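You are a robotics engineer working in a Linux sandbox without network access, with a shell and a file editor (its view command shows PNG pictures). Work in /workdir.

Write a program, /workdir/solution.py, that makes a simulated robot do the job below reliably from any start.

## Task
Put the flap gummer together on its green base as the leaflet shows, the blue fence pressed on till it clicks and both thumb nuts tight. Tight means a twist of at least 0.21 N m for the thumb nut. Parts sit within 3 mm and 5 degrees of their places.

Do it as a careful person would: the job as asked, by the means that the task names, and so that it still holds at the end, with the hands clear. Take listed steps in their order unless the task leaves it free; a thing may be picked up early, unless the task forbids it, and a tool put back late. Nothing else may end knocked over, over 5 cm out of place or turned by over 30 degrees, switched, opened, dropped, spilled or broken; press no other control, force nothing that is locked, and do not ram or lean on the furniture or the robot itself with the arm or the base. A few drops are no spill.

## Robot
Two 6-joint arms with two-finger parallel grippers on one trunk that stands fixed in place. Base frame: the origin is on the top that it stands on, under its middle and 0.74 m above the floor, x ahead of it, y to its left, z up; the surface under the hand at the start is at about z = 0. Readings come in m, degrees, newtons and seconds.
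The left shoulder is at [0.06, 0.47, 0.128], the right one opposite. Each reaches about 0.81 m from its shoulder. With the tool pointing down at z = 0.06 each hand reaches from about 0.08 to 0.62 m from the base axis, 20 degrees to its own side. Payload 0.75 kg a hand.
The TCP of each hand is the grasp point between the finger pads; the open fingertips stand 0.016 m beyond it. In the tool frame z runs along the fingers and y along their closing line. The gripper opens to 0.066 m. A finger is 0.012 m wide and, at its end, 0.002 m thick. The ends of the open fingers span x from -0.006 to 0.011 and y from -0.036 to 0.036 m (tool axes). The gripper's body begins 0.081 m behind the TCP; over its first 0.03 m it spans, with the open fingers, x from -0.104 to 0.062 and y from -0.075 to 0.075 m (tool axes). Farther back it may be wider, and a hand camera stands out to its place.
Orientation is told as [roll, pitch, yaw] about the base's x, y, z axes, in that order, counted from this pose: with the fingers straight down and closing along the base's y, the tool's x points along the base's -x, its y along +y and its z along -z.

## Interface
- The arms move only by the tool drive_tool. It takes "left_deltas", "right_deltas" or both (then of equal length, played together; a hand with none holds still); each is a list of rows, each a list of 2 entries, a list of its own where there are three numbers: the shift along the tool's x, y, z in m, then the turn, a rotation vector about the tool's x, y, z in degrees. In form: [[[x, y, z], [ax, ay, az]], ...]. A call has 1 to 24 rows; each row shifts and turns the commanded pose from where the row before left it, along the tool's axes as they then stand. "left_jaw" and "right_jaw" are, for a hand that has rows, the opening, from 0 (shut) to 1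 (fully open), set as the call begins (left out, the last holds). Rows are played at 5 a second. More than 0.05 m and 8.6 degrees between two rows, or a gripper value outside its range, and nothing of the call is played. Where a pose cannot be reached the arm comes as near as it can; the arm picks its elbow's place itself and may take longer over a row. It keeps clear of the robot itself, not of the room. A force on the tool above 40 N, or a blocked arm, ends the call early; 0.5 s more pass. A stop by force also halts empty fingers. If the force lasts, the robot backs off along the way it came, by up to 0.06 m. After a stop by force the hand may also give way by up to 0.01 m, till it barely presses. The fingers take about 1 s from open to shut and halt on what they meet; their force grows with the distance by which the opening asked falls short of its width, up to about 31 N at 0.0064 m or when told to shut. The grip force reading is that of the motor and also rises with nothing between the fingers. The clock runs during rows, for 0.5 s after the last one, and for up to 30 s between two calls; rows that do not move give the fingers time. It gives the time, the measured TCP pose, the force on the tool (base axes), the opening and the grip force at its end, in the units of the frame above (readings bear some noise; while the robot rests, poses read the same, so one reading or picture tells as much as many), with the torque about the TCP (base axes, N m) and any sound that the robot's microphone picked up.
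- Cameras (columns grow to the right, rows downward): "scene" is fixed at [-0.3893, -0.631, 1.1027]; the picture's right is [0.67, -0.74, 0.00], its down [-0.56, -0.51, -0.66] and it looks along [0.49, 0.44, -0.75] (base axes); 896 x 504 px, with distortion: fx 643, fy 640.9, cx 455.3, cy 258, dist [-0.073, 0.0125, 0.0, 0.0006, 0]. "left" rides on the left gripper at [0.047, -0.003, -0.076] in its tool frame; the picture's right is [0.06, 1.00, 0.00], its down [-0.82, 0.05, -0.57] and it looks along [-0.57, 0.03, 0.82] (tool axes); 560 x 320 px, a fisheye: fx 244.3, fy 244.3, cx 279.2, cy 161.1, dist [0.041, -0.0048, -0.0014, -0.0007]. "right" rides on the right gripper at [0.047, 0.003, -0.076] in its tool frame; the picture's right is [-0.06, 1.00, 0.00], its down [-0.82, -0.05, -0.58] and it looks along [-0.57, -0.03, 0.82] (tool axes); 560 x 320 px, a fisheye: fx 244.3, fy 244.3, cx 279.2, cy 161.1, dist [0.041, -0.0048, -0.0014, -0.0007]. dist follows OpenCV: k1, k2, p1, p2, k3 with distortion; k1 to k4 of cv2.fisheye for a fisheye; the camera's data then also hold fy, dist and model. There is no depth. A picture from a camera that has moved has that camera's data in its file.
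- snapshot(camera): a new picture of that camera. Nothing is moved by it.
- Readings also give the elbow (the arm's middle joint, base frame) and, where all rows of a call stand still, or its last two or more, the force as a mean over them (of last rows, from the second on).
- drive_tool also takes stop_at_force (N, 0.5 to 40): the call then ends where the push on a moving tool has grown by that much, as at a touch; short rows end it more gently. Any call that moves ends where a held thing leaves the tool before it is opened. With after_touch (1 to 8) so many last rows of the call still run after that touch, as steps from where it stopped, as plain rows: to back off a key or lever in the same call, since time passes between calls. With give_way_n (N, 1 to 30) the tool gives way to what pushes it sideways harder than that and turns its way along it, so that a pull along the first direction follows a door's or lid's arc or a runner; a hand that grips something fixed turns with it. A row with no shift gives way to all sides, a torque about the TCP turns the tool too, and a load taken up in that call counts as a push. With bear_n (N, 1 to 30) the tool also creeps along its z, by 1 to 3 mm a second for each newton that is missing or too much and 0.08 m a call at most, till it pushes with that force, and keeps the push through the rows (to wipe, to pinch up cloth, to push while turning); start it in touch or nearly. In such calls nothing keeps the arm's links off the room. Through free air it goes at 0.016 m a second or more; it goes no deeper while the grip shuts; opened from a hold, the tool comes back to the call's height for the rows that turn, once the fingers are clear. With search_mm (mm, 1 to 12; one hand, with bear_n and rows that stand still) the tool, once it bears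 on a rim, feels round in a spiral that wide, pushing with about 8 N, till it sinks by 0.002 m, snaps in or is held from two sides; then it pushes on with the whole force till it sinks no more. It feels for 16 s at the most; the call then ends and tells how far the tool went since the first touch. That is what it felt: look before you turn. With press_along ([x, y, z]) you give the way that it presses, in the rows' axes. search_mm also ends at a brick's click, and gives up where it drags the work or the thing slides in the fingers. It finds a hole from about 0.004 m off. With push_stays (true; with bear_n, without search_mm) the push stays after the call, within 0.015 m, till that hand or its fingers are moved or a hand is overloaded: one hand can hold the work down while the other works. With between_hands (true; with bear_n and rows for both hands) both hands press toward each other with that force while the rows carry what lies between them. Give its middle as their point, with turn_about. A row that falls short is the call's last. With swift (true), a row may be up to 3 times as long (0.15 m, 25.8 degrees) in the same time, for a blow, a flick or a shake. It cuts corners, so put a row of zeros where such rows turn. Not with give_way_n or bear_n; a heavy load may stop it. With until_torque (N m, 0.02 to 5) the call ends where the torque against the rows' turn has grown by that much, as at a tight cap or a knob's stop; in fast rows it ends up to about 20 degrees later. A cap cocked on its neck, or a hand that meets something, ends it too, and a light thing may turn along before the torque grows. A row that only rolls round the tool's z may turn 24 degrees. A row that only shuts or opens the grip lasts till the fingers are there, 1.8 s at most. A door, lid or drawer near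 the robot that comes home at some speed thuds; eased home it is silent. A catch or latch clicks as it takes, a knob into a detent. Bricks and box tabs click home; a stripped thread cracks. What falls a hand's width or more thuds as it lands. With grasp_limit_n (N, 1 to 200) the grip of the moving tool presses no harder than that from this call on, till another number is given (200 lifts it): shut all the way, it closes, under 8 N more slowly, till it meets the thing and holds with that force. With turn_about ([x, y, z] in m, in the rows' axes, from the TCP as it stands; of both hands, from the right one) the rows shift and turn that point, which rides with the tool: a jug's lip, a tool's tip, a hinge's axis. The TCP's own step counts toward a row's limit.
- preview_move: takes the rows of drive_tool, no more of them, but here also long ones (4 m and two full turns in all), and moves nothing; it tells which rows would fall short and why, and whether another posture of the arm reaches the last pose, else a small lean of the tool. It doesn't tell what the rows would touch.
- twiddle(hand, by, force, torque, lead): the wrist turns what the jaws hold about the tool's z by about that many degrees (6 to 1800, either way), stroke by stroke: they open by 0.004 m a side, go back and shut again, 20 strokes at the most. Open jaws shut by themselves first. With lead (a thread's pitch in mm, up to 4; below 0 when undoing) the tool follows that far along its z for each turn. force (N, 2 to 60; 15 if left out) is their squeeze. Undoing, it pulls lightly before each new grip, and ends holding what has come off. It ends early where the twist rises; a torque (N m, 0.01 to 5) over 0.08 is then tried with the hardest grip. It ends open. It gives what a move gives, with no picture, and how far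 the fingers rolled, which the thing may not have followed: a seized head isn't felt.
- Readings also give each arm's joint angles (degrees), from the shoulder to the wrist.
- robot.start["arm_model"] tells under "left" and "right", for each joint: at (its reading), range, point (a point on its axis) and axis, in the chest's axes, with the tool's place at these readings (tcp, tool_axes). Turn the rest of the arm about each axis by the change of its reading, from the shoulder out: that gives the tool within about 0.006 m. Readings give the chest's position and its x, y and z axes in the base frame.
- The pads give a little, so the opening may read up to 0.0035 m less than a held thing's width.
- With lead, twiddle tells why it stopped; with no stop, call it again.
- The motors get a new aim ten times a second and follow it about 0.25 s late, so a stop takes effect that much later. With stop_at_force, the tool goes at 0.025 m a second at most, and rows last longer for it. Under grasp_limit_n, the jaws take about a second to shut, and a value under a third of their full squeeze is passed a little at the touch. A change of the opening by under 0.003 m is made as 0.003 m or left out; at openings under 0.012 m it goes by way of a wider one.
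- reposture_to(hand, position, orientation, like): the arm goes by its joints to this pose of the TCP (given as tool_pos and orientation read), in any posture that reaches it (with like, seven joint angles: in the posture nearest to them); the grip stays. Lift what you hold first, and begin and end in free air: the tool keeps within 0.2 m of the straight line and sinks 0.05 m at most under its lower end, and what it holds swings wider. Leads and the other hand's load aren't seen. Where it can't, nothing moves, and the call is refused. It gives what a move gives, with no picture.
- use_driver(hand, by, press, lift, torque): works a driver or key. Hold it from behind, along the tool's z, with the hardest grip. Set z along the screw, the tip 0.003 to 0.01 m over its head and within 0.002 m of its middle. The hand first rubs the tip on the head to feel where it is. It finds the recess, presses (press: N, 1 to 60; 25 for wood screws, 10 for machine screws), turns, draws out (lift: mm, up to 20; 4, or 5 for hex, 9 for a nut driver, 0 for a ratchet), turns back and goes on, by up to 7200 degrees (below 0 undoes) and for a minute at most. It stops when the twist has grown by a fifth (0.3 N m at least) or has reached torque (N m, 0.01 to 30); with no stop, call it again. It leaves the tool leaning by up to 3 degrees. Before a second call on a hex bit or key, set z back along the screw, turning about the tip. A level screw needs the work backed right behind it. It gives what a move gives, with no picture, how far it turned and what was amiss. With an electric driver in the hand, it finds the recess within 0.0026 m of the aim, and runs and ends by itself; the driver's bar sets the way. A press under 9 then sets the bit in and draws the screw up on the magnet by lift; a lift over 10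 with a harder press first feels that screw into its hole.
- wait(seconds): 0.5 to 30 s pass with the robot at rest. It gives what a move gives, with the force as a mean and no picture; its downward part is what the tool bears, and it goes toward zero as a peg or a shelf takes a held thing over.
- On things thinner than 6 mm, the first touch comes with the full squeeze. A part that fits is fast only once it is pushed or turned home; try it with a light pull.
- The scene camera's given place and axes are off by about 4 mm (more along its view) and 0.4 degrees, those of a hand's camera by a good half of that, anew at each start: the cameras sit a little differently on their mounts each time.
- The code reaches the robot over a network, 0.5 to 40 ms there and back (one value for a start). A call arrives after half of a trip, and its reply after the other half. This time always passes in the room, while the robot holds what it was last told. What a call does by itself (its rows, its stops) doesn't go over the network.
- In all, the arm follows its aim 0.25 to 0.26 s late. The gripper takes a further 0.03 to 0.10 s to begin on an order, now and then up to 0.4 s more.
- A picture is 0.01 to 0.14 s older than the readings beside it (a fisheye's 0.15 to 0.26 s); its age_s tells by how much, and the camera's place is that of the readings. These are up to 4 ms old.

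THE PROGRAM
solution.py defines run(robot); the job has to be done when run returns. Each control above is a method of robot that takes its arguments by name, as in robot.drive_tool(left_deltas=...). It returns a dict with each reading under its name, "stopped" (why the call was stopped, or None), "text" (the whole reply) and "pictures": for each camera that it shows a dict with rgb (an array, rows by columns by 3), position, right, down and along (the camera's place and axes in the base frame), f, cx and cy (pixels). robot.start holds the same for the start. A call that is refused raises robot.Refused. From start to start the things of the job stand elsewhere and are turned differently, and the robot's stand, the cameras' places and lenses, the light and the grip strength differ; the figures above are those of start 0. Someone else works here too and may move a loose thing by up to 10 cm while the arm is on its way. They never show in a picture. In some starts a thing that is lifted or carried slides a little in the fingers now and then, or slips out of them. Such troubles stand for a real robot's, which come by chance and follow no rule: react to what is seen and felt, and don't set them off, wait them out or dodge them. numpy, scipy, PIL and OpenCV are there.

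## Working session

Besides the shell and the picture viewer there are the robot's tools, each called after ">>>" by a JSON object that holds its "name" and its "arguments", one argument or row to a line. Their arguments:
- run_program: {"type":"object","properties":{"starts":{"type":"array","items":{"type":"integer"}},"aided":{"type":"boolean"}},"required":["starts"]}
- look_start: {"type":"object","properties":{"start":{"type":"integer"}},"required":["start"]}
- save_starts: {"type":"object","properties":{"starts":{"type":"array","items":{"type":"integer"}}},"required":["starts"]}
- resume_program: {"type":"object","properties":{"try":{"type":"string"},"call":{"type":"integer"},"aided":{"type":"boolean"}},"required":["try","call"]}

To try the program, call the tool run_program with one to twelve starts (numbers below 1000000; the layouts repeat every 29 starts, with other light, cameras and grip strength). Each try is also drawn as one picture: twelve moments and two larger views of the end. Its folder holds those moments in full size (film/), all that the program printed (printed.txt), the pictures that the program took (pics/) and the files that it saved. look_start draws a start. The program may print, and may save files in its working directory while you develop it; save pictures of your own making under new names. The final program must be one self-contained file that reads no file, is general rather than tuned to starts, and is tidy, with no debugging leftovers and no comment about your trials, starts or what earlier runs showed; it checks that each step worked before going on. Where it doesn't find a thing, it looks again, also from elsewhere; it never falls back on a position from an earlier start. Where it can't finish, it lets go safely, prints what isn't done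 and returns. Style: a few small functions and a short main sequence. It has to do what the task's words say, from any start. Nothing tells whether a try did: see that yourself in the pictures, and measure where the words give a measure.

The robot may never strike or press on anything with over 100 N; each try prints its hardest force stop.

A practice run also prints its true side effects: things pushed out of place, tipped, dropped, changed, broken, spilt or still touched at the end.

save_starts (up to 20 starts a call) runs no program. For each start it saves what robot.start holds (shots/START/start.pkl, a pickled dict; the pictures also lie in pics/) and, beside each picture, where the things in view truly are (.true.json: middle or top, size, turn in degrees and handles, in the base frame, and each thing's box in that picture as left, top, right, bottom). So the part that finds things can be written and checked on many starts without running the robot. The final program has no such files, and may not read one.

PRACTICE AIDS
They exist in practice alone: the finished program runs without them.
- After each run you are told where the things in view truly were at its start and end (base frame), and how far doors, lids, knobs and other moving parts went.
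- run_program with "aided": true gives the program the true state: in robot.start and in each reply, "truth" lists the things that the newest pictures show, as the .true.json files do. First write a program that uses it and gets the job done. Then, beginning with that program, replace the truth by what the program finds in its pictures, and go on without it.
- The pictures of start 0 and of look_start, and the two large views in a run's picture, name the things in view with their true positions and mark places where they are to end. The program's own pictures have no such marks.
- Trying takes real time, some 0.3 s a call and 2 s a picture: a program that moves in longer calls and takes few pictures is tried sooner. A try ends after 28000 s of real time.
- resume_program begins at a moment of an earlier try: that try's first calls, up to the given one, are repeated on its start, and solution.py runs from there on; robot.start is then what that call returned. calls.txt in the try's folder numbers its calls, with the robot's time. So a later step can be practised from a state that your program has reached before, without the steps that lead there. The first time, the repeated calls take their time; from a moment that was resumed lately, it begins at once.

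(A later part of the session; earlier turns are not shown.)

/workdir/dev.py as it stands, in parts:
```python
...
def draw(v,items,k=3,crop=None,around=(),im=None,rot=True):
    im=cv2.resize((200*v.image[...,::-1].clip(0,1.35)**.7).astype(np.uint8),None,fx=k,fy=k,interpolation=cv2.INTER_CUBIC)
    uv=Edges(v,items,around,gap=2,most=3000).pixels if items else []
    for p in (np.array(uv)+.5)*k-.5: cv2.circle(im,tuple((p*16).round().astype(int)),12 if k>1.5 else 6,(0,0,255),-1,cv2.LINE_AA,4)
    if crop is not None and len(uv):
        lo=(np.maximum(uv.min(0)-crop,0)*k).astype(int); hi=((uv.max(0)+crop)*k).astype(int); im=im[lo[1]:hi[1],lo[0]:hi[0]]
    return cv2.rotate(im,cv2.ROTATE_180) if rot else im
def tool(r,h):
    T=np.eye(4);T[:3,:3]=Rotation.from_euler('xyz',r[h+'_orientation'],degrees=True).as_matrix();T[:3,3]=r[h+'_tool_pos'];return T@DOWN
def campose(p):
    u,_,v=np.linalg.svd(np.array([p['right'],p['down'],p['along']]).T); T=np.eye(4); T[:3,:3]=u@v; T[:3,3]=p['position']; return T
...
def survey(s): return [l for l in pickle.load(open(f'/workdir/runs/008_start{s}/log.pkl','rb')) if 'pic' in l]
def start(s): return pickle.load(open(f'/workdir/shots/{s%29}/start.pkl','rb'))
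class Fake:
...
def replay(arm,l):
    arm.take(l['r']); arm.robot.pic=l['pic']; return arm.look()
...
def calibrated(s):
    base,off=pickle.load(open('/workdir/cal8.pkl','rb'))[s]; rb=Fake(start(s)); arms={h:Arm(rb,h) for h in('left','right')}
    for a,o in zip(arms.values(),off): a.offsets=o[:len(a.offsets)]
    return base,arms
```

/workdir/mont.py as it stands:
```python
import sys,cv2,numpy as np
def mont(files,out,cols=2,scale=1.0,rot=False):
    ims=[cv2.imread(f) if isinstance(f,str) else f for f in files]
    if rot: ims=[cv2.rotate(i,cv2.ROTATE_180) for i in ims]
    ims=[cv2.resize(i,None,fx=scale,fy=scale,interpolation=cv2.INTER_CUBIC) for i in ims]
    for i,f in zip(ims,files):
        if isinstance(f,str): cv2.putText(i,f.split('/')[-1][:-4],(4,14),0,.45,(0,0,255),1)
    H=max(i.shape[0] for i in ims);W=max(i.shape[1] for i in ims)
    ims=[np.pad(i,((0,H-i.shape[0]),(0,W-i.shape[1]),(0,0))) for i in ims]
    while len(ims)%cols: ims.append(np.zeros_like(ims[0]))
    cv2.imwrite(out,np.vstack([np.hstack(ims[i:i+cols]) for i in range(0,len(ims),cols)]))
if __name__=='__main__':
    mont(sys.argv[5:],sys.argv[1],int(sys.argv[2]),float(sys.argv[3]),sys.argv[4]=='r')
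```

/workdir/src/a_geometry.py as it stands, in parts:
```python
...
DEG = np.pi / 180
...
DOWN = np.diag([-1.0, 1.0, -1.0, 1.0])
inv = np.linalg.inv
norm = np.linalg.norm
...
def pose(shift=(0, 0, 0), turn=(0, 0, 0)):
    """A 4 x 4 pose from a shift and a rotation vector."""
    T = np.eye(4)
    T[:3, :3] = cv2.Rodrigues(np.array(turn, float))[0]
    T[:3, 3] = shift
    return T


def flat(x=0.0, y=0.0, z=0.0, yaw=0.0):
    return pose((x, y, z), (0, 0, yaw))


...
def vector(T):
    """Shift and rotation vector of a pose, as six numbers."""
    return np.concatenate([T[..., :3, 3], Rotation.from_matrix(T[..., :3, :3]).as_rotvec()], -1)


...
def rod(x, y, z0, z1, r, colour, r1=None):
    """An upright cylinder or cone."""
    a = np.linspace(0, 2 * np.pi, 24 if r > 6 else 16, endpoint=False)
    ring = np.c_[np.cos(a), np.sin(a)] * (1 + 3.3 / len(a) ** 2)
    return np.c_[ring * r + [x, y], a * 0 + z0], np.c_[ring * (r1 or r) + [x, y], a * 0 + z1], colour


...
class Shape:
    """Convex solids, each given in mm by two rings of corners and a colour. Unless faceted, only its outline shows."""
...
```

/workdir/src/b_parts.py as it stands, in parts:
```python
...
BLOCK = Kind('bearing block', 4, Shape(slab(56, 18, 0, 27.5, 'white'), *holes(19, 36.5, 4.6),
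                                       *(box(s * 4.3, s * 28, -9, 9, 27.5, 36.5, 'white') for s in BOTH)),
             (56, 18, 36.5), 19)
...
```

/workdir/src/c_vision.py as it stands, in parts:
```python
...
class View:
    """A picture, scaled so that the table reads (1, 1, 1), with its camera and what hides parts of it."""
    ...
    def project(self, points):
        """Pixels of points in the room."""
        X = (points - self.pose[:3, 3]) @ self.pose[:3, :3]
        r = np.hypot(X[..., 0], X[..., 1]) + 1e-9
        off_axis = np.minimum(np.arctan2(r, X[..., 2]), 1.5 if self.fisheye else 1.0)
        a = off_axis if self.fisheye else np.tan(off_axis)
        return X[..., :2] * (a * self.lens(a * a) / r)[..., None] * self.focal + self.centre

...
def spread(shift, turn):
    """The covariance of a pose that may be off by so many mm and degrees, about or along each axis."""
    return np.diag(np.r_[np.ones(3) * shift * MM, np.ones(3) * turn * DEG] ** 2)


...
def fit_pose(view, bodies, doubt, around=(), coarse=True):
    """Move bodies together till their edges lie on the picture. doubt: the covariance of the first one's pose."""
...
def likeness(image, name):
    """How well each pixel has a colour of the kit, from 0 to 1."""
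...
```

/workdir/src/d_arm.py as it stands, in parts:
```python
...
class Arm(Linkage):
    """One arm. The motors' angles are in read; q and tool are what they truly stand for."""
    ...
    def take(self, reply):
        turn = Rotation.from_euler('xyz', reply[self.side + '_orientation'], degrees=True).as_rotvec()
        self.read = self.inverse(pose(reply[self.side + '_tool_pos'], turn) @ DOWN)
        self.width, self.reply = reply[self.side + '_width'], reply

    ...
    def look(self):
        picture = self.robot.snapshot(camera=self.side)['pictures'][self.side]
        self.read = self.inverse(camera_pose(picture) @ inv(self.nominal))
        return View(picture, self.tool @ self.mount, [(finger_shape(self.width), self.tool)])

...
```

>>> {"name": "run_program", "arguments": {
  "starts": [0],
  "aided": true
}}

```text
start 0: the program ran to its end; ended at 122 s after 67 calls; force stops 0; side effects: none; picture: runs/009_start0/film.png
truly, at the start (base frame, m): paste pan middle [0.393, 0.221, 0.011], turned -101.0 degrees; bearing block middle [0.193, -0.211, 0.018], turned -76.0 degrees; bearing block middle [0.434, -0.018, 0.018], turned -172.0 degrees; bearing block middle [0.116, -0.027, 0.018], turned -172.0 degrees; bearing block middle [0.33, -0.198, 0.018], turned 66.0 degrees; gumming roller middle [0.589, 0.28, 0.028], turned -42.0 degrees; rubber roller middle [0.22, 0.276, 0.03], turned -100.0 degrees; feed board middle [0.31, 0.463, 0.01], turned -124.0 degrees; delivery board middle [0.579, 0.281, 0.005], turned -50.0 degrees; bearing cap middle [0.427, -0.218, 0.008], turned 86.0 degrees; bearing cap middle [0.037, -0.179, 0.008], turned -64.0 degrees; tie bar middle [0.498, 0.1, 0.005], turned -96.0 degrees; paper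 fence middle [0.375, -0.379, 0.008], turned -90.0 degrees; thumb nut middle [0.113, -0.206, 0.008], turned 162.0 degrees; thumb nut middle [0.294, -0.335, 0.008], turned -180.0 degrees; roller rest middle [0.184, 0.282, 0.018], turned -100.0 degrees
truly, at the end (base frame, m): paste pan middle [0.393, 0.221, 0.011], turned -101.0 degrees; bearing block middle [0.228, -0.098, 0.03], turned -87.0 degrees; bearing block middle [0.434, -0.018, 0.018], turned -172.0 degrees; bearing block middle [0.116, -0.027, 0.018], turned -172.0 degrees; bearing block middle [0.312, -0.072, 0.03], turned 91.0 degrees; gumming roller middle [0.589, 0.28, 0.028], turned -42.0 degrees; rubber roller middle [0.22, 0.276, 0.03], turned -100.0 degrees; feed board middle [0.31, 0.463, 0.01], turned -124.0 degrees; delivery board middle [0.579, 0.281, 0.005], turned -50.0 degrees; bearing cap middle [0.427, -0.218, 0.008], turned 86.0 degrees; bearing cap middle [0.037, -0.179, 0.008], turned -64.0 degrees; tie bar middle [0.498, 0.1, 0.005], turned -96.0 degrees; paper fence middle [0.375, -0.379, 0.008], turned -90.0 degrees; thumb nut middle [0.113, -0.206, 0.008], turned 162.0 degrees; thumb nut middle [0.294, -0.335, 0.008], turned -180.0 degrees; roller rest middle [0.184, 0.282, 0.018], turned -100.0 degrees
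.01], 'size': [0.14, 0.048, 0.02], 'yaw': -124.0, 'tilt': 0, 'foot_top_z': [0.0, 0.02]}, {'name': 'delivery board', 'centre': [0.579, 0.281, 0.005], 'size': [0.14, 0.048, 0.01], 'yaw': -50.0, 'tilt': 0, 'foot_top_z': [0.0, 0.01]}, {'name': 'bearing cap', 'centre': [0.427, -0.218, 0.008], 'size': [0.018, 0.056, 0.016], 'yaw': 86.0, 'tilt': 0, 'foot_top_z': [0.0, 0.016]}, {'name': 'bearing cap', 'centre': [0.037, -0.179, 0.008], 'size': [0.018, 0.056, 0.016], 'yaw': -64.0, 'tilt': 0, 'foot_top_z': [0.0, 0.016]}, {'name': 'tie bar', 'centre': [0.498, 0.1, 0.005], 'size': [0.176, 0.024, 0.01], 'yaw': -96.0, 'tilt': 0, 'foot_top_z': [0.0, 0.01]}, {'name': 'paper fence', 'centre': [0.375, -0.379, 0.008], 'size': [0.014, 0.044, 0.016], 'yaw': -90.0, 'tilt': 0, 'foot_top_z': [0.0, 0.016]}, {'name': 'thumb nut', 'centre': [0.113, -0.206, 0.008], 'size': [0.031, 0.031, 0.015], 'yaw': 162.0, 'tilt': 0, 'foot_top_z': [0.0, 0.015]}, {'name': 'thumb nut', 'centre': [0.294, -0.335, 0.008], 'size': [0.031, 0.031, 0.015], 'yaw': -180.0, 'tilt': 0, 'foot_top_z': [0.0, 0.015]}, {'name': 'roller rest', 'centre': [0.184, 0.282, 0.018], 'size': [0.164, 0.12, 0.035], 'yaw': -100.0, 'tilt': 0, 'foot_top_z': [0.0, 0.035]}], 'pictures': {}}
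held 0.65 [1.9 0.  4.7] [ 0.04 -0.36 -0.32]
RAW {'bear_n': 6} 
      t: 111.5 | right_tool_pos: [0.2332, -0.0996, 0.047] | right_orientation: [2.7, 0.4, 3.3] | right_contact_force: [-1.8, -3.4, 7.9] | right_mean force: [-1.55, -3.48, 7.27] | right_wrist_torque: [-0.01, 0.07, 0.08] | right_width: 0.0169 | right_grasp_force: 30.6
  part in seat [ -83.1 -169.3   -0.4] [ 1.66 -1.87  3.16]
RAW {'bear_n': 6} 
      t: 116.8 | right_tool_pos: [0.2335, -0.0991, 0.047] | right_orientation: [2.7, 0.4, 3.3] | right_contact_force: [-1.3, -2.7, 6.7] | right_mean force: [-1.2, -3.01, 7.23] | right_wrist_torque: [-0.02, 0.04, 0.05] | right_width: 0.0169 | right_grasp_force: 31.1
  part in seat [ -82.8 -168.8   -0.4] [ 1.66 -1.87  3.16]
RAW {'right_jaw': 0.5} 
      t: 118.3 | right_tool_pos: [0.2337, -0.099, 0.0443] | right_orientation: [2.6, 0.3, 3.3] | right_contact_force: [0.6, 0.4, 2.4] | right_mean force: [0.38, -0.03, 2.76] | right_wrist_torque: [-0.03, 0.07, 0.02] | right_width: 0.0328 | right_grasp_force: 0.1
   glide 4 miss [ -1.9  -4.8 -10. ] [ 1.27  0.58 -0.03] lag [-0.01 -1.17 -1.26  0.11  0.51 -0.23] F [-0.2, 0.0, -3.3]
   glide 6 miss [-0.2  0.2  2.3] [-0.05  0.04  0.36] lag [-0.02 -1.12 -0.89  0.12  0.11 -0.59] F [0.2, 0.4, -2.4]
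cpu 2 calls 67
```

```bash
cd /workdir && cut -c1-420 runs/009_start0/printed.txt
```

```text
part 0.92 [-1.7 -3.  -0.6] [-0.11 -0.14 -0.01]
   glide 6 miss [ 0.6 -0.4  0. ] [ 0.1  -0.08  0.42] lag [-0.04  0.33  0.66 -0.05 -0.26  0.07] F [1.4, 0.3, 2.3]
part 0.86 [ 0.9  0.5 -0.8] [-0.05 -0.87 -0.04]
   glide 3 miss [ 0.1 -1.4  0.5] [0.2  0.26 0.01] lag [ 0.43  0.42  0.71 -0.37 -0.62  0.51] F [0.5, 0.0, 2.0]
part 0.84 [ 0.5 -0.5  0.4] [ 0.01 -0.8   0.07]
   glide 4 miss [ 0.9  0.5 -0.5] [-0.07  0.12  0.04] lag [ 0.55  0.37  0.67 -0.54 -0.44  0.71] F [0.7, 0.7, 2.7]
width 0.0173 31.1
   glide 4 miss [-1.7 -0.5 -4.2] [0.7  0.49 0.27] lag [ 0.28 -0.94 -0.42 -0.05  0.01 -0.4 ] F [0.4, -0.8, -3.6]
held 0.61 [-1.2 -0.3  1.9] [-0.17  1.26  0.2 ]
held 0.50 [-1.3 -0.2  1.9] [-0.05  1.54  0.17]
base 0.95 [-0.9 -1.4 -0. ] [-0.36  0.17  0.18]
  part in seat [ -1.4  -2.8 153.1] [ 0.31 -0.05 -0.74]
   glide 4 miss [ 2.1 -0.4 -4.9] [ 0.77  0.01 -0.29] lag [ 0.25  0.16  0.45  0.24 -0.27 -0.2 ] F [-0.7, -1.0, 0.9]
held 0.49 [-1.6 -0.1  2.2] [0.02 1.9  0.19]
base 0.95 [-0.2 -0.5 -0.1] [-0.15  0.09 -0.01]
  part in seat [  1.4  -2.1 135.5] [-0.52  0.26  0.32]
   glide 3 miss [ 1.  -0.  -5.4] [0.53 0.27 0.05] lag [ 0.36 -0.98  0.23  0.3  -0.09  0.18] F [4.9, 4.9, 1.0]
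held 0.51 [-1.8 -0.   2.3] [0.11 2.17 0.2 ]
base 0.93 [-0.1  0.4  0.2] [0.05 0.06 0.03]
  part in seat [ -0.1  -1.7 121.8] [-0.46  0.53 -0.11]
   glide 1 miss [ 0.9 -0.2 -0.7] [ 0.27 -0.23  0.12] lag [ 0.35 -1.13  0.43  0.16 -0.23  0.01] F [4.8, 7.6, 1.6]
held 0.50 [-1.9  0.   2.3] [0.2  2.19 0.17]
base 0.92 [0.3 0.8 0.1] [ 0.17 -0.11  0.02]
  part in seat [ -0.1  -1.6 119.1] [-0.27 -0.07 -0.11]
   glide 1 miss [ 0.8 -0.4  1.4] [ 0.14 -0.19  0.06] lag [ 0.34 -1.06  0.61  0.41 -0.47 -0.23] F [3.6, 3.4, 0.6]
  part in seat [  0.5  -1.5 119.3] [-0.16 -0.14 -0.09]
RAW {'bear_n': 6, 'search_mm': 4} 
      t: 37.8 | right_tool_pos: [0.323, -0.073, 0.1038] | right_orientation: [2.5, -0.9, 1.2] | right_contact_force: [0.7, 0.2, 1.7] | right_mean force: [1.2, 0.38, 4.35] | right_wrist_torque: [-0.03, 0.06, -0.05] | right_width: 0.0173 | right_grasp_force: 31.0 | the right tool went since the first touch: [0.0002, -0.0009, -0.0455]
  part in seat [ 0.   0.3 49.1] [ 1.12 -0.95  0.87]
{'stopped': None, 'text': 'every row is in reach', 'every row is in reach': '', 'truth': [{'name': 'paste pan', 'centre': [0.393, 0.221, 0.011], 'size': [0.1, 0.052, 0.022], 'yaw': -101.0, 'tilt': 0, 'foot_top_z': [0.0, 0.022]}, {'name': 'bearing block', 'centre': [0.193, -0.211, 0.018], 'size': [0.018, 0.056, 0.036], 'yaw': -76.0, 'tilt': 0, 'foot_top_z': [0.0, 0.037]}, {'name': 'bearing block', 'centre': [0.434, -0
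held 0.41 [-2.9  0.2  2.2] [0.28 3.68 0.16]
RAW {'bear_n': 6} 
      t: 43.9 | right_tool_pos: [0.3236, -0.0728, 0.0551] | right_orientation: [2.2, -0.7, 1.1] | right_contact_force: [-0.4, -0.8, 4.4] | right_mean force: [0.52, -0.89, 4.67] | right_wrist_torque: [-0.4, -0.02, -0.01] | right_width: 0.0173 | right_grasp_force: 31.3
  part in seat [-0.9  0.8  0.3] [0.94 0.83 1.12]
RAW {'bear_n': 6} 
      t: 49.2 | right_tool_pos: [0.3236, -0.0728, 0.055] | right_orientation: [2.2, -0.8, 1.2] | right_contact_force: [-0.2, -2.6, 6.6] | right_mean force: [-0.41, -2.4, 7.58] | right_wrist_torque: [-0.24, -0.1, -0.05] | right_width: 0.0173 | right_grasp_force: 31.4
  part in seat [-0.8  0.8  0.2] [0.94 0.73 1.22]
RAW {'right_jaw': 0.5} 
      t: 50.8 | right_tool_pos: [0.3241, -0.0716, 0.0551] | right_orientation: [2.5, -0.9, 1.1] | right_contact_force: [0.8, -0.6, 8.3] | right_mean force: [0.16, -1.47, 7.54] | right_wrist_torque: [0.19, -0.14, -0.08] | right_width: 0.0331 | right_grasp_force: 0.2
   glide 4 miss [ -2.8  -3.8 -13.2] [1.38 1.11 0.07] lag [ 0.03 -1.46 -1.15 -0.16  0.33 -0.22] F [1.1, 0.1, -2.8]
   glide 6 miss [-1.2  1.2  2.2] [-0.49  0.11 -0.34] lag [-0.02 -1.28 -1.01 -0.19  0.35  0.08] F [-1.0, -0.4, -3.0]
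part 0.80 [-4.2 -2.1  1.6] [0.06 0.61 0.01]
   glide 5 miss [-2.4 -0.3 -4.1] [-0.04  0.19  0.01] lag [-0.03  0.12 -0.31 -0.03  0.62  0.31] F [0.4, -0.2, 1.1]
part 0.82 [ 0.9  0.3 -1.3] [ 0.03 -0.49 -0.04]
   glide 3 miss [-1.3 -1.2 -3.7] [ 0.29  0.36 -0.02] lag [-0.06 -0.06 -0.01 -0.26  0.14  0.43] F [0.6, -0.1, 2.1]
part 0.63 [ 0.3  0.1 -0.2] [ 0.   -0.33  0.02]
   glide 3 miss [-1.4 -0.5 -3.3] [ 0.12  0.47 -0.04] lag [ 0.18 -0.1   0.12 -0.63  0.11  0.76] F [1.4, 0.8, 2.3]
width 0.0169 31.0
   glide 4 miss [-2.3 -4.2 -6.2] [1.21 0.65 0.  ] lag [-0.14 -0.99 -1.   -0.08  0.5   0.16] F [0.7, -0.5, -3.7]
held 0.45 [3.1 0.2 3.9] [ 0.26 -1.95 -0.25]
held 0.53 [ 2.4 -0.   4.6] [ 0.01 -1.21 -0.26]
base 0.80 [1.  0.4 0.8] [-0.   -0.21  0.13]
  part in seat [-25.7 -49.7 125.1] [-1.17  1.32  0.41]
   glide 15 miss [-21.4 -41.6 -26.3] [ 0.41 -0.06 -0.21] lag [ -0.02   9.09 -20.8    0.11  10.37   0.86] F [3.5, 6.7, 2.2]
held 0.55 [ 1.9 -0.   4.9] [-0.11 -0.6  -0.28]
base 0.80 [-0.4 -1.1 -0.7] [-0.08  0.08 -0.06]
  part in seat [-21.9 -41.8 114.7] [-0.46  0.43  0.3 ]
   glide 12 miss [-21.  -44.9 -21.3] [ 0.53 -0.31 -0.15] lag [ -0.32  20.24 -43.58   0.37  21.64   1.15] F [-0.3, -0.7, -1.1]
held 0.55 [1.7 0.1 5. ] [-0.02 -0.29 -0.31]
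base 0.79 [-0.3 -0.1 -0.5] [ 0.01  0.01 -0.  ]
  part in seat [-21.2 -46.1 106. ] [-0.42  0.06  0.21]
   glide 13 miss [-31.7 -70.6 -32.4] [ 0.27 -0.44 -1.03] lag [ -0.28  42.29 -88.51   0.82  44.45   2.37] F [0.7, 2.7, -0.3]
held 0.56 [1.6 0.1 5. ] [ 0.03 -0.17 -0.28]
base 0.75 [-0.1  0.  -0.1] [-0.05 -0.08 -0.07]
  part in seat [-31.8 -71.8  87.3] [-0.21 -0.19  1.13]
   glide 21 miss [ -81.  -176.4  -74.6] [-0.22 -1.51 -2.84] lag [  -0.07   86.49 -177.47    2.16   89.98    4.45] F [2.4, 3.7, -0.5]
  part in seat [ -81.4 -177.    42.1] [ 0.26 -1.43  2.87]
RAW {'bear_n': 6, 'search_mm': 4} 
      t: 105.3 | right_tool_pos: [0.2333, -0.1001, 0.0471] | right_orientation: [2.8, 0.2, 4.1] | right_contact_force: [-0.5, -1.6, 7.4] | right_mean force: [0.2, -0.02, 6.58] | right_wrist_torque: [-0.14, 0.08, 0.01] | right_width: 0.0169 | right_grasp_force: 31.1 | the right tool went since the first touch: [-0.0019, 0.0023, 0.0]
  part in seat [ -83.2 -169.8    0. ] [ 1.75 -1.84  4.01]
{'stopped': None, 'text': 'every row is in reach', 'every row is in reach': '', 'truth': [{'name': 'paste pan', 'centre': [0.393, 0.221, 0.011], 'size': [0.1, 0.052, 0.022], 'yaw': -101.0, 'tilt': 0, 'foot_top_z': [0.0, 0.022]}, {'name': 'bearing block', 'centre': [0.228, -0.099, 0.03], 'size': [0.018, 0.056, 0.036], 'yaw': -86.0, 'tilt': 2, 'foot_top_z': [0.011, 0.05]}, {'name': 'bearing block', 'centre': [0.434, -0
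held 0.65 [1.9 0.  4.7] [ 0.04 -0.36 -0.32]
RAW {'bear_n': 6} 
      t: 111.5 | right_tool_pos: [0.2332, -0.0996, 0.047] | right_orientation: [2.7, 0.4, 3.3] | right_contact_force: [-1.8, -3.4, 7.9] | right_mean force: [-1.55, -3.48, 7.27] | right_wrist_torque: [-0.01, 0.07, 0.08] | right_width: 0.0169 | right_grasp_force: 30.6
  part in seat [ -83.1 -169.3   -0.4] [ 1.66 -1.87  3.16]
RAW {'bear_n': 6} 
      t: 116.8 | right_tool_pos: [0.2335, -0.0991, 0.047] | right_orientation: [2.7, 0.4, 3.3] | right_contact_force: [-1.3, -2.7, 6.7] | right_mean force: [-1.2, -3.01, 7.23] | right_wrist_torque: [-0.02, 0.04, 0.05] | right_width: 0.0169 | right_grasp_force: 31.1
  part in seat [ -82.8 -168.8   -0.4] [ 1.66 -1.87  3.16]
RAW {'right_jaw': 0.5} 
      t: 118.3 | right_tool_pos: [0.2337, -0.099, 0.0443] | right_orientation: [2.6, 0.3, 3.3] | right_contact_force: [0.6, 0.4, 2.4] | right_mean force: [0.38, -0.03, 2.76] | right_wrist_torque: [-0.03, 0.07, 0.02] | right_width: 0.0328 | right_grasp_force: 0.1
   glide 4 miss [ -1.9  -4.8 -10. ] [ 1.27  0.58 -0.03] lag [-0.01 -1.17 -1.26  0.11  0.51 -0.23] F [-0.2, 0.0, -3.3]
   glide 6 miss [-0.2  0.2  2.3] [-0.05  0.04  0.36] lag [-0.02 -1.12 -0.89  0.12  0.11 -0.59] F [0.2, 0.4, -2.4]
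cpu 2 calls 67
```

View /workdir/runs/009_start0/film.png

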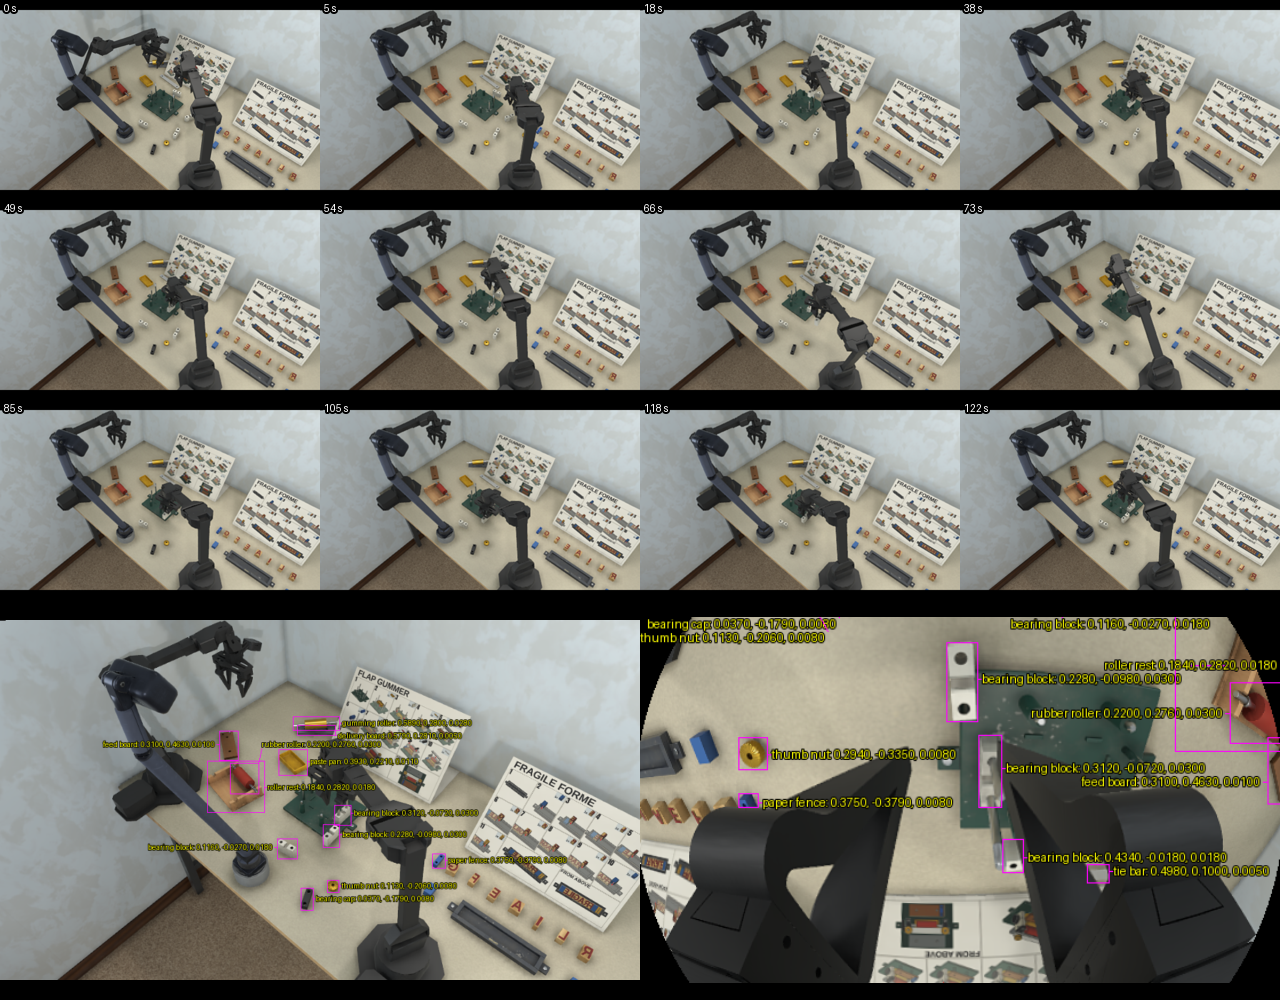

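```bash
cd /workdir && cat >> dev.py <<'EOF'
def load(run):
    d=glob.glob(f'/workdir/runs/{run}*')[0]; return pickle.load(open(d+'/log.pkl','rb'))
def shots(run,offsets=None):
    """list of (arm side, view, tool, width, call number, truth) for every snapshot of a run"""
    st,log=load(run); rb=Fake(st); arms={h:Arm(rb,h) for h in('left','right')}; out=[]
    if offsets is not None:
        for a,o in zip(arms.values(),offsets): a.offsets=o
    for n,(name,kw,r) in enumerate(log):
        if name=='snapshot' and kw['camera'] in arms:
            a=arms[kw['camera']]; rb.pic=r['pictures'][a.side]; v=a.look(); v.tool,v.side,v.width,v.n,v.truth=a.tool,a.side,a.width,n+1,r.get('truth'); out.append(v)
        elif isinstance(r,dict) and 'left_width' in r:
            for a in arms.values(): a.take(r)
    return out
EOF
cat > t.py <<'EOF'
from dev import *
base,arms=calibrated(0)
V=shots('009_start0',[a.offsets for a in arms.values()])
Gr=flat(.014, 0, .0365 + .016 - .010) @ DOWN
ims=[]
for k in (2,3,8,9):
    v=V[k]; T=v.tool@inv(Gr) if k>2 else flat(.33,-.198,0,156*DEG-np.pi)
    f=fit_pose(v,[(BLOCK.shape,T)],spread(2,2)); print(k,f.share,f.count,vector(inv(T)@f.pose))
    ims.append(draw(v,[(BLOCK.shape,f.pose)],k=3)[60:900,500:1200])
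mont(ims,'v/a.png',cols=4,scale=.7)
EOF
python3 t.py
```

```text
2 0.8078817733990148 205 [-0.001 -0.002 -0.001  0.03  -0.006 -0.002]
3 0.6052631578947368 161 [-0.001 -0.     0.002 -0.     0.02   0.003]
8 0.5134099616858238 134 [-0.001  0.     0.002  0.009  0.028  0.003]
9 0.46441947565543074 124 [-0.003 -0.001  0.001 -0.015  0.074 -0.006]
```

View /workdir/v/a.png

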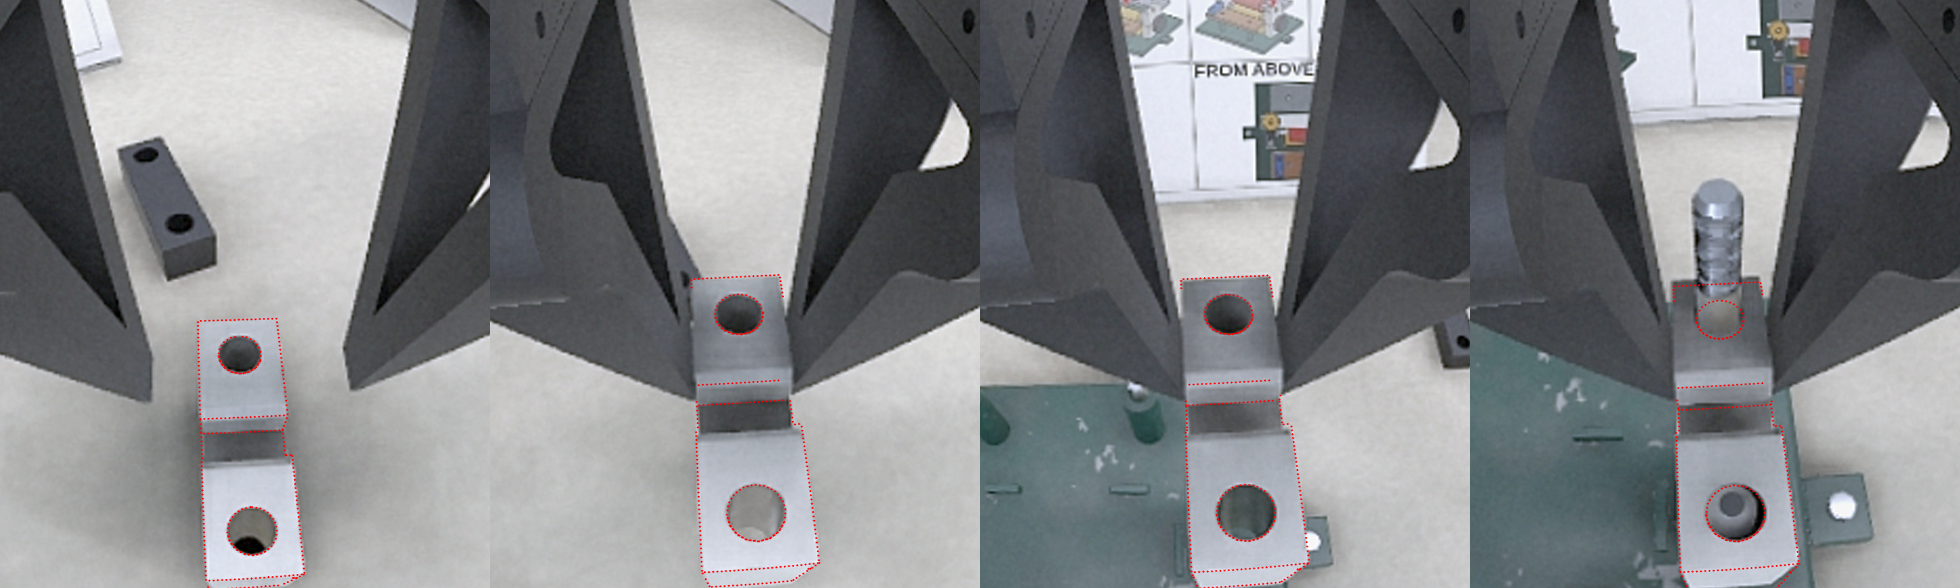

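```bash
cd /workdir && cat > t.py <<'EOF'
from dev import *
ims=[]
xs=np.arange(-.15,.85,.005); ys=np.arange(-.75,.9,.005)
cells=np.stack(np.meshgrid(xs,ys,[0],indexing='ij'),-1)[:,:,0].astype(np.float32)
for s in (0,12,22,19):
    base,arms=calibrated(s); L=survey(s)
    V=[replay(arms[l['h']],l) for l in L]
    num=np.zeros(cells.shape[:2]); den=num.copy(); col=np.zeros(cells.shape); best=num.copy()
    for v in V:
        px=v.project(cells).astype(np.float32); d=norm(cells-v.pose[:3,3],axis=-1)
        seen=cv2.remap(v.clear,px,None,cv2.INTER_NEAREST)*(d<.7)
        im=cv2.remap(cv2.GaussianBlur(v.image,(0,0),1),px,None,cv2.INTER_LINEAR)
        w=seen*(.3/d)**8
        l=likeness(im,'table'); num+=w*l; den+=w; col+=w[...,None]*im; best=np.maximum(best,l*seen)
    a=(col/(den[...,None]+1e-9)*180).clip(0,255)[...,::-1].astype(np.uint8)
    b=np.dstack([num/(den+1e-9)*255]*3).astype(np.uint8)
    p=start(s)['pictures']['scene']; sv=View(p,campose(p)); px=sv.project(cells).astype(np.float32)
    im=cv2.remap(cv2.GaussianBlur(sv.image,(0,0),1),px,None,cv2.INTER_LINEAR)
    c=np.dstack([likeness(im,'table')*255]*3).astype(np.uint8)
    ims+=[x[::-1,::-1] for x in (a,b,c)]
mont([np.ascontiguousarray(i) for i in ims],'v/a.png',cols=3,scale=1.8)
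EOF
python3 t.py
```

```text
(no output)
```

View /workdir/v/a.png

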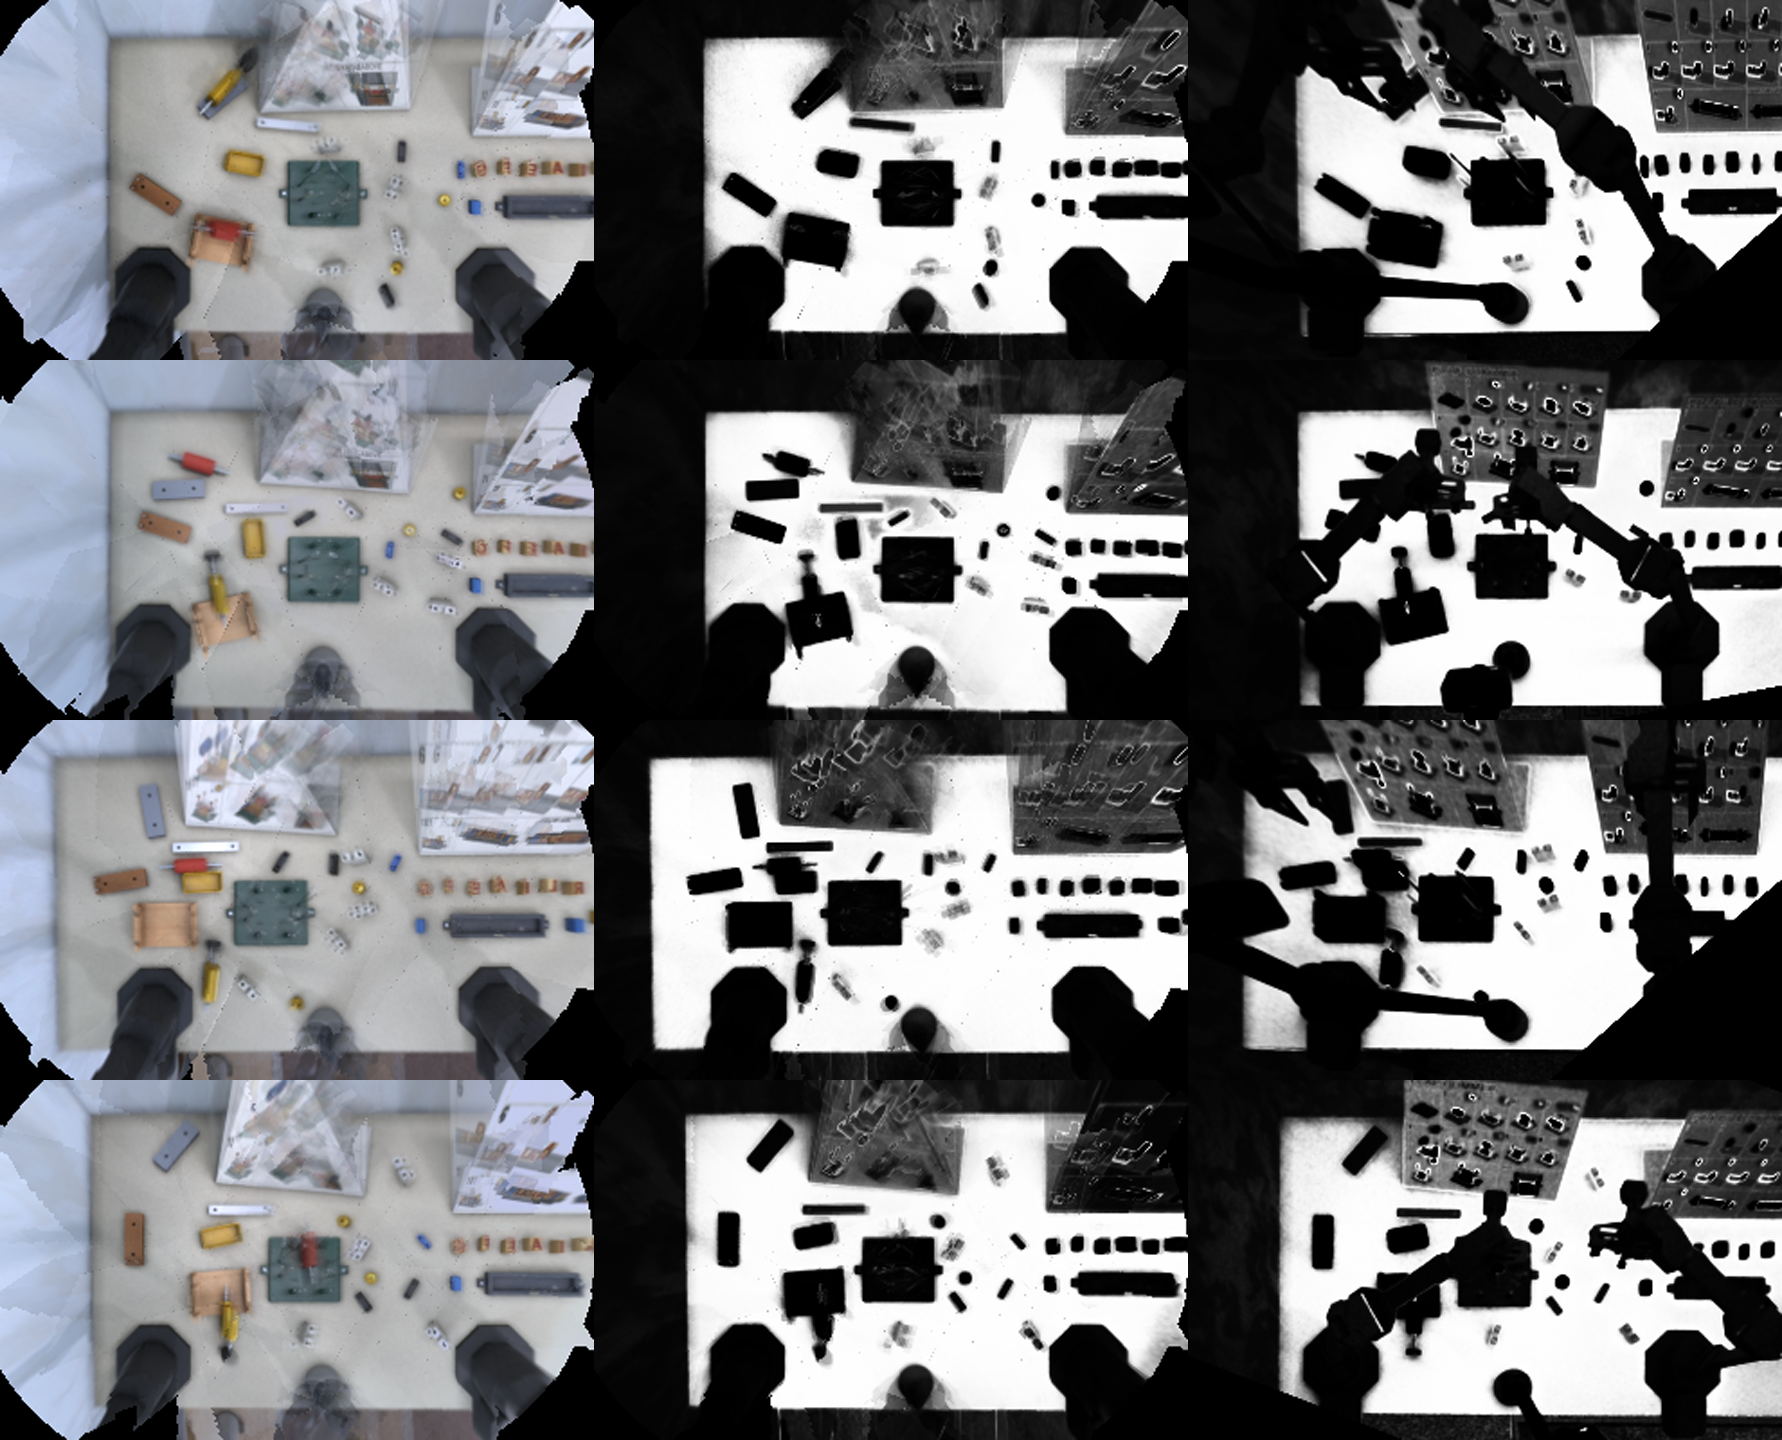

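```bash
cd /workdir && cat > t.py <<'EOF'
from dev import *
base,arms=calibrated(0); a=arms['left']; print(a.upper,a.fore,a.hand,a.shoulder)
for s in range(29):
    p=start(s)['pictures']['scene']; print(s,np.round(p['position'],2),end='; ')
ims=[]
M=[(Shape(rod(0,0,0,45,55,'black'),rod(0,0,45,110,40,'black')),np.eye(4)),(Shape(rod(0,0,0,600,25,'black')),pose((0,0,.07),(0,-20*DEG,0)))]
for s in (0,12,19,22,3,5):
    p=start(s)['pictures']['scene']; v=View(p,campose(p))
    im=draw(v,M,k=2,crop=50,rot=False); ims.append(im)
mont(ims,'v/a.png',cols=3,scale=.9)
EOF
python3 t.py
```

```text
0.3058576139317117 0.30001723283838216 0.19975720262358504 [0.06  0.47  0.128]
0 [-0.39 -0.63  1.1 ]; 1 [-0.03 -0.64  0.97]; 2 [-0.15 -0.61  0.84]; 3 [ 0.   -0.46  1.03]; 4 [-0.47 -0.82  1.45]; 5 [-0.08 -0.92  0.88]; 6 [-0.47 -0.91  1.35]; 7 [-0.19 -0.66  1.25]; 8 [-0.12 -0.52  0.86]; 9 [-0.27 -0.59  0.76]; 10 [-0.2  -0.57  0.88]; 11 [-0.29 -0.95  1.39]; 12 [-0.17 -0.1   1.46]; 13 [-0.57 -0.77  1.36]; 14 [-0.06 -0.78  1.13]; 15 [-0.66 -0.86  1.05]; 16 [-0.38 -0.84  1.49]; 17 [ 0.09 -0.44  0.93]; 18 [-0.27 -0.41  0.81]; 19 [-0.05  0.22  1.46]; 20 [-0.4  -0.82  0.95]; 21 [-0.17 -0.56  0.92]; 22 [-0.41 -0.55  1.18]; 23 [-0.14 -0.59  1.26]; 24 [-0.18 -0.82  1.07]; 25 [-0.13 -1.41  0.75]; 26 [ 0.05 -0.74  0.77]; 27 [-0.48 -0.9   1.38]; 28 [-0.12 -0.19  1.5 ]; 
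```

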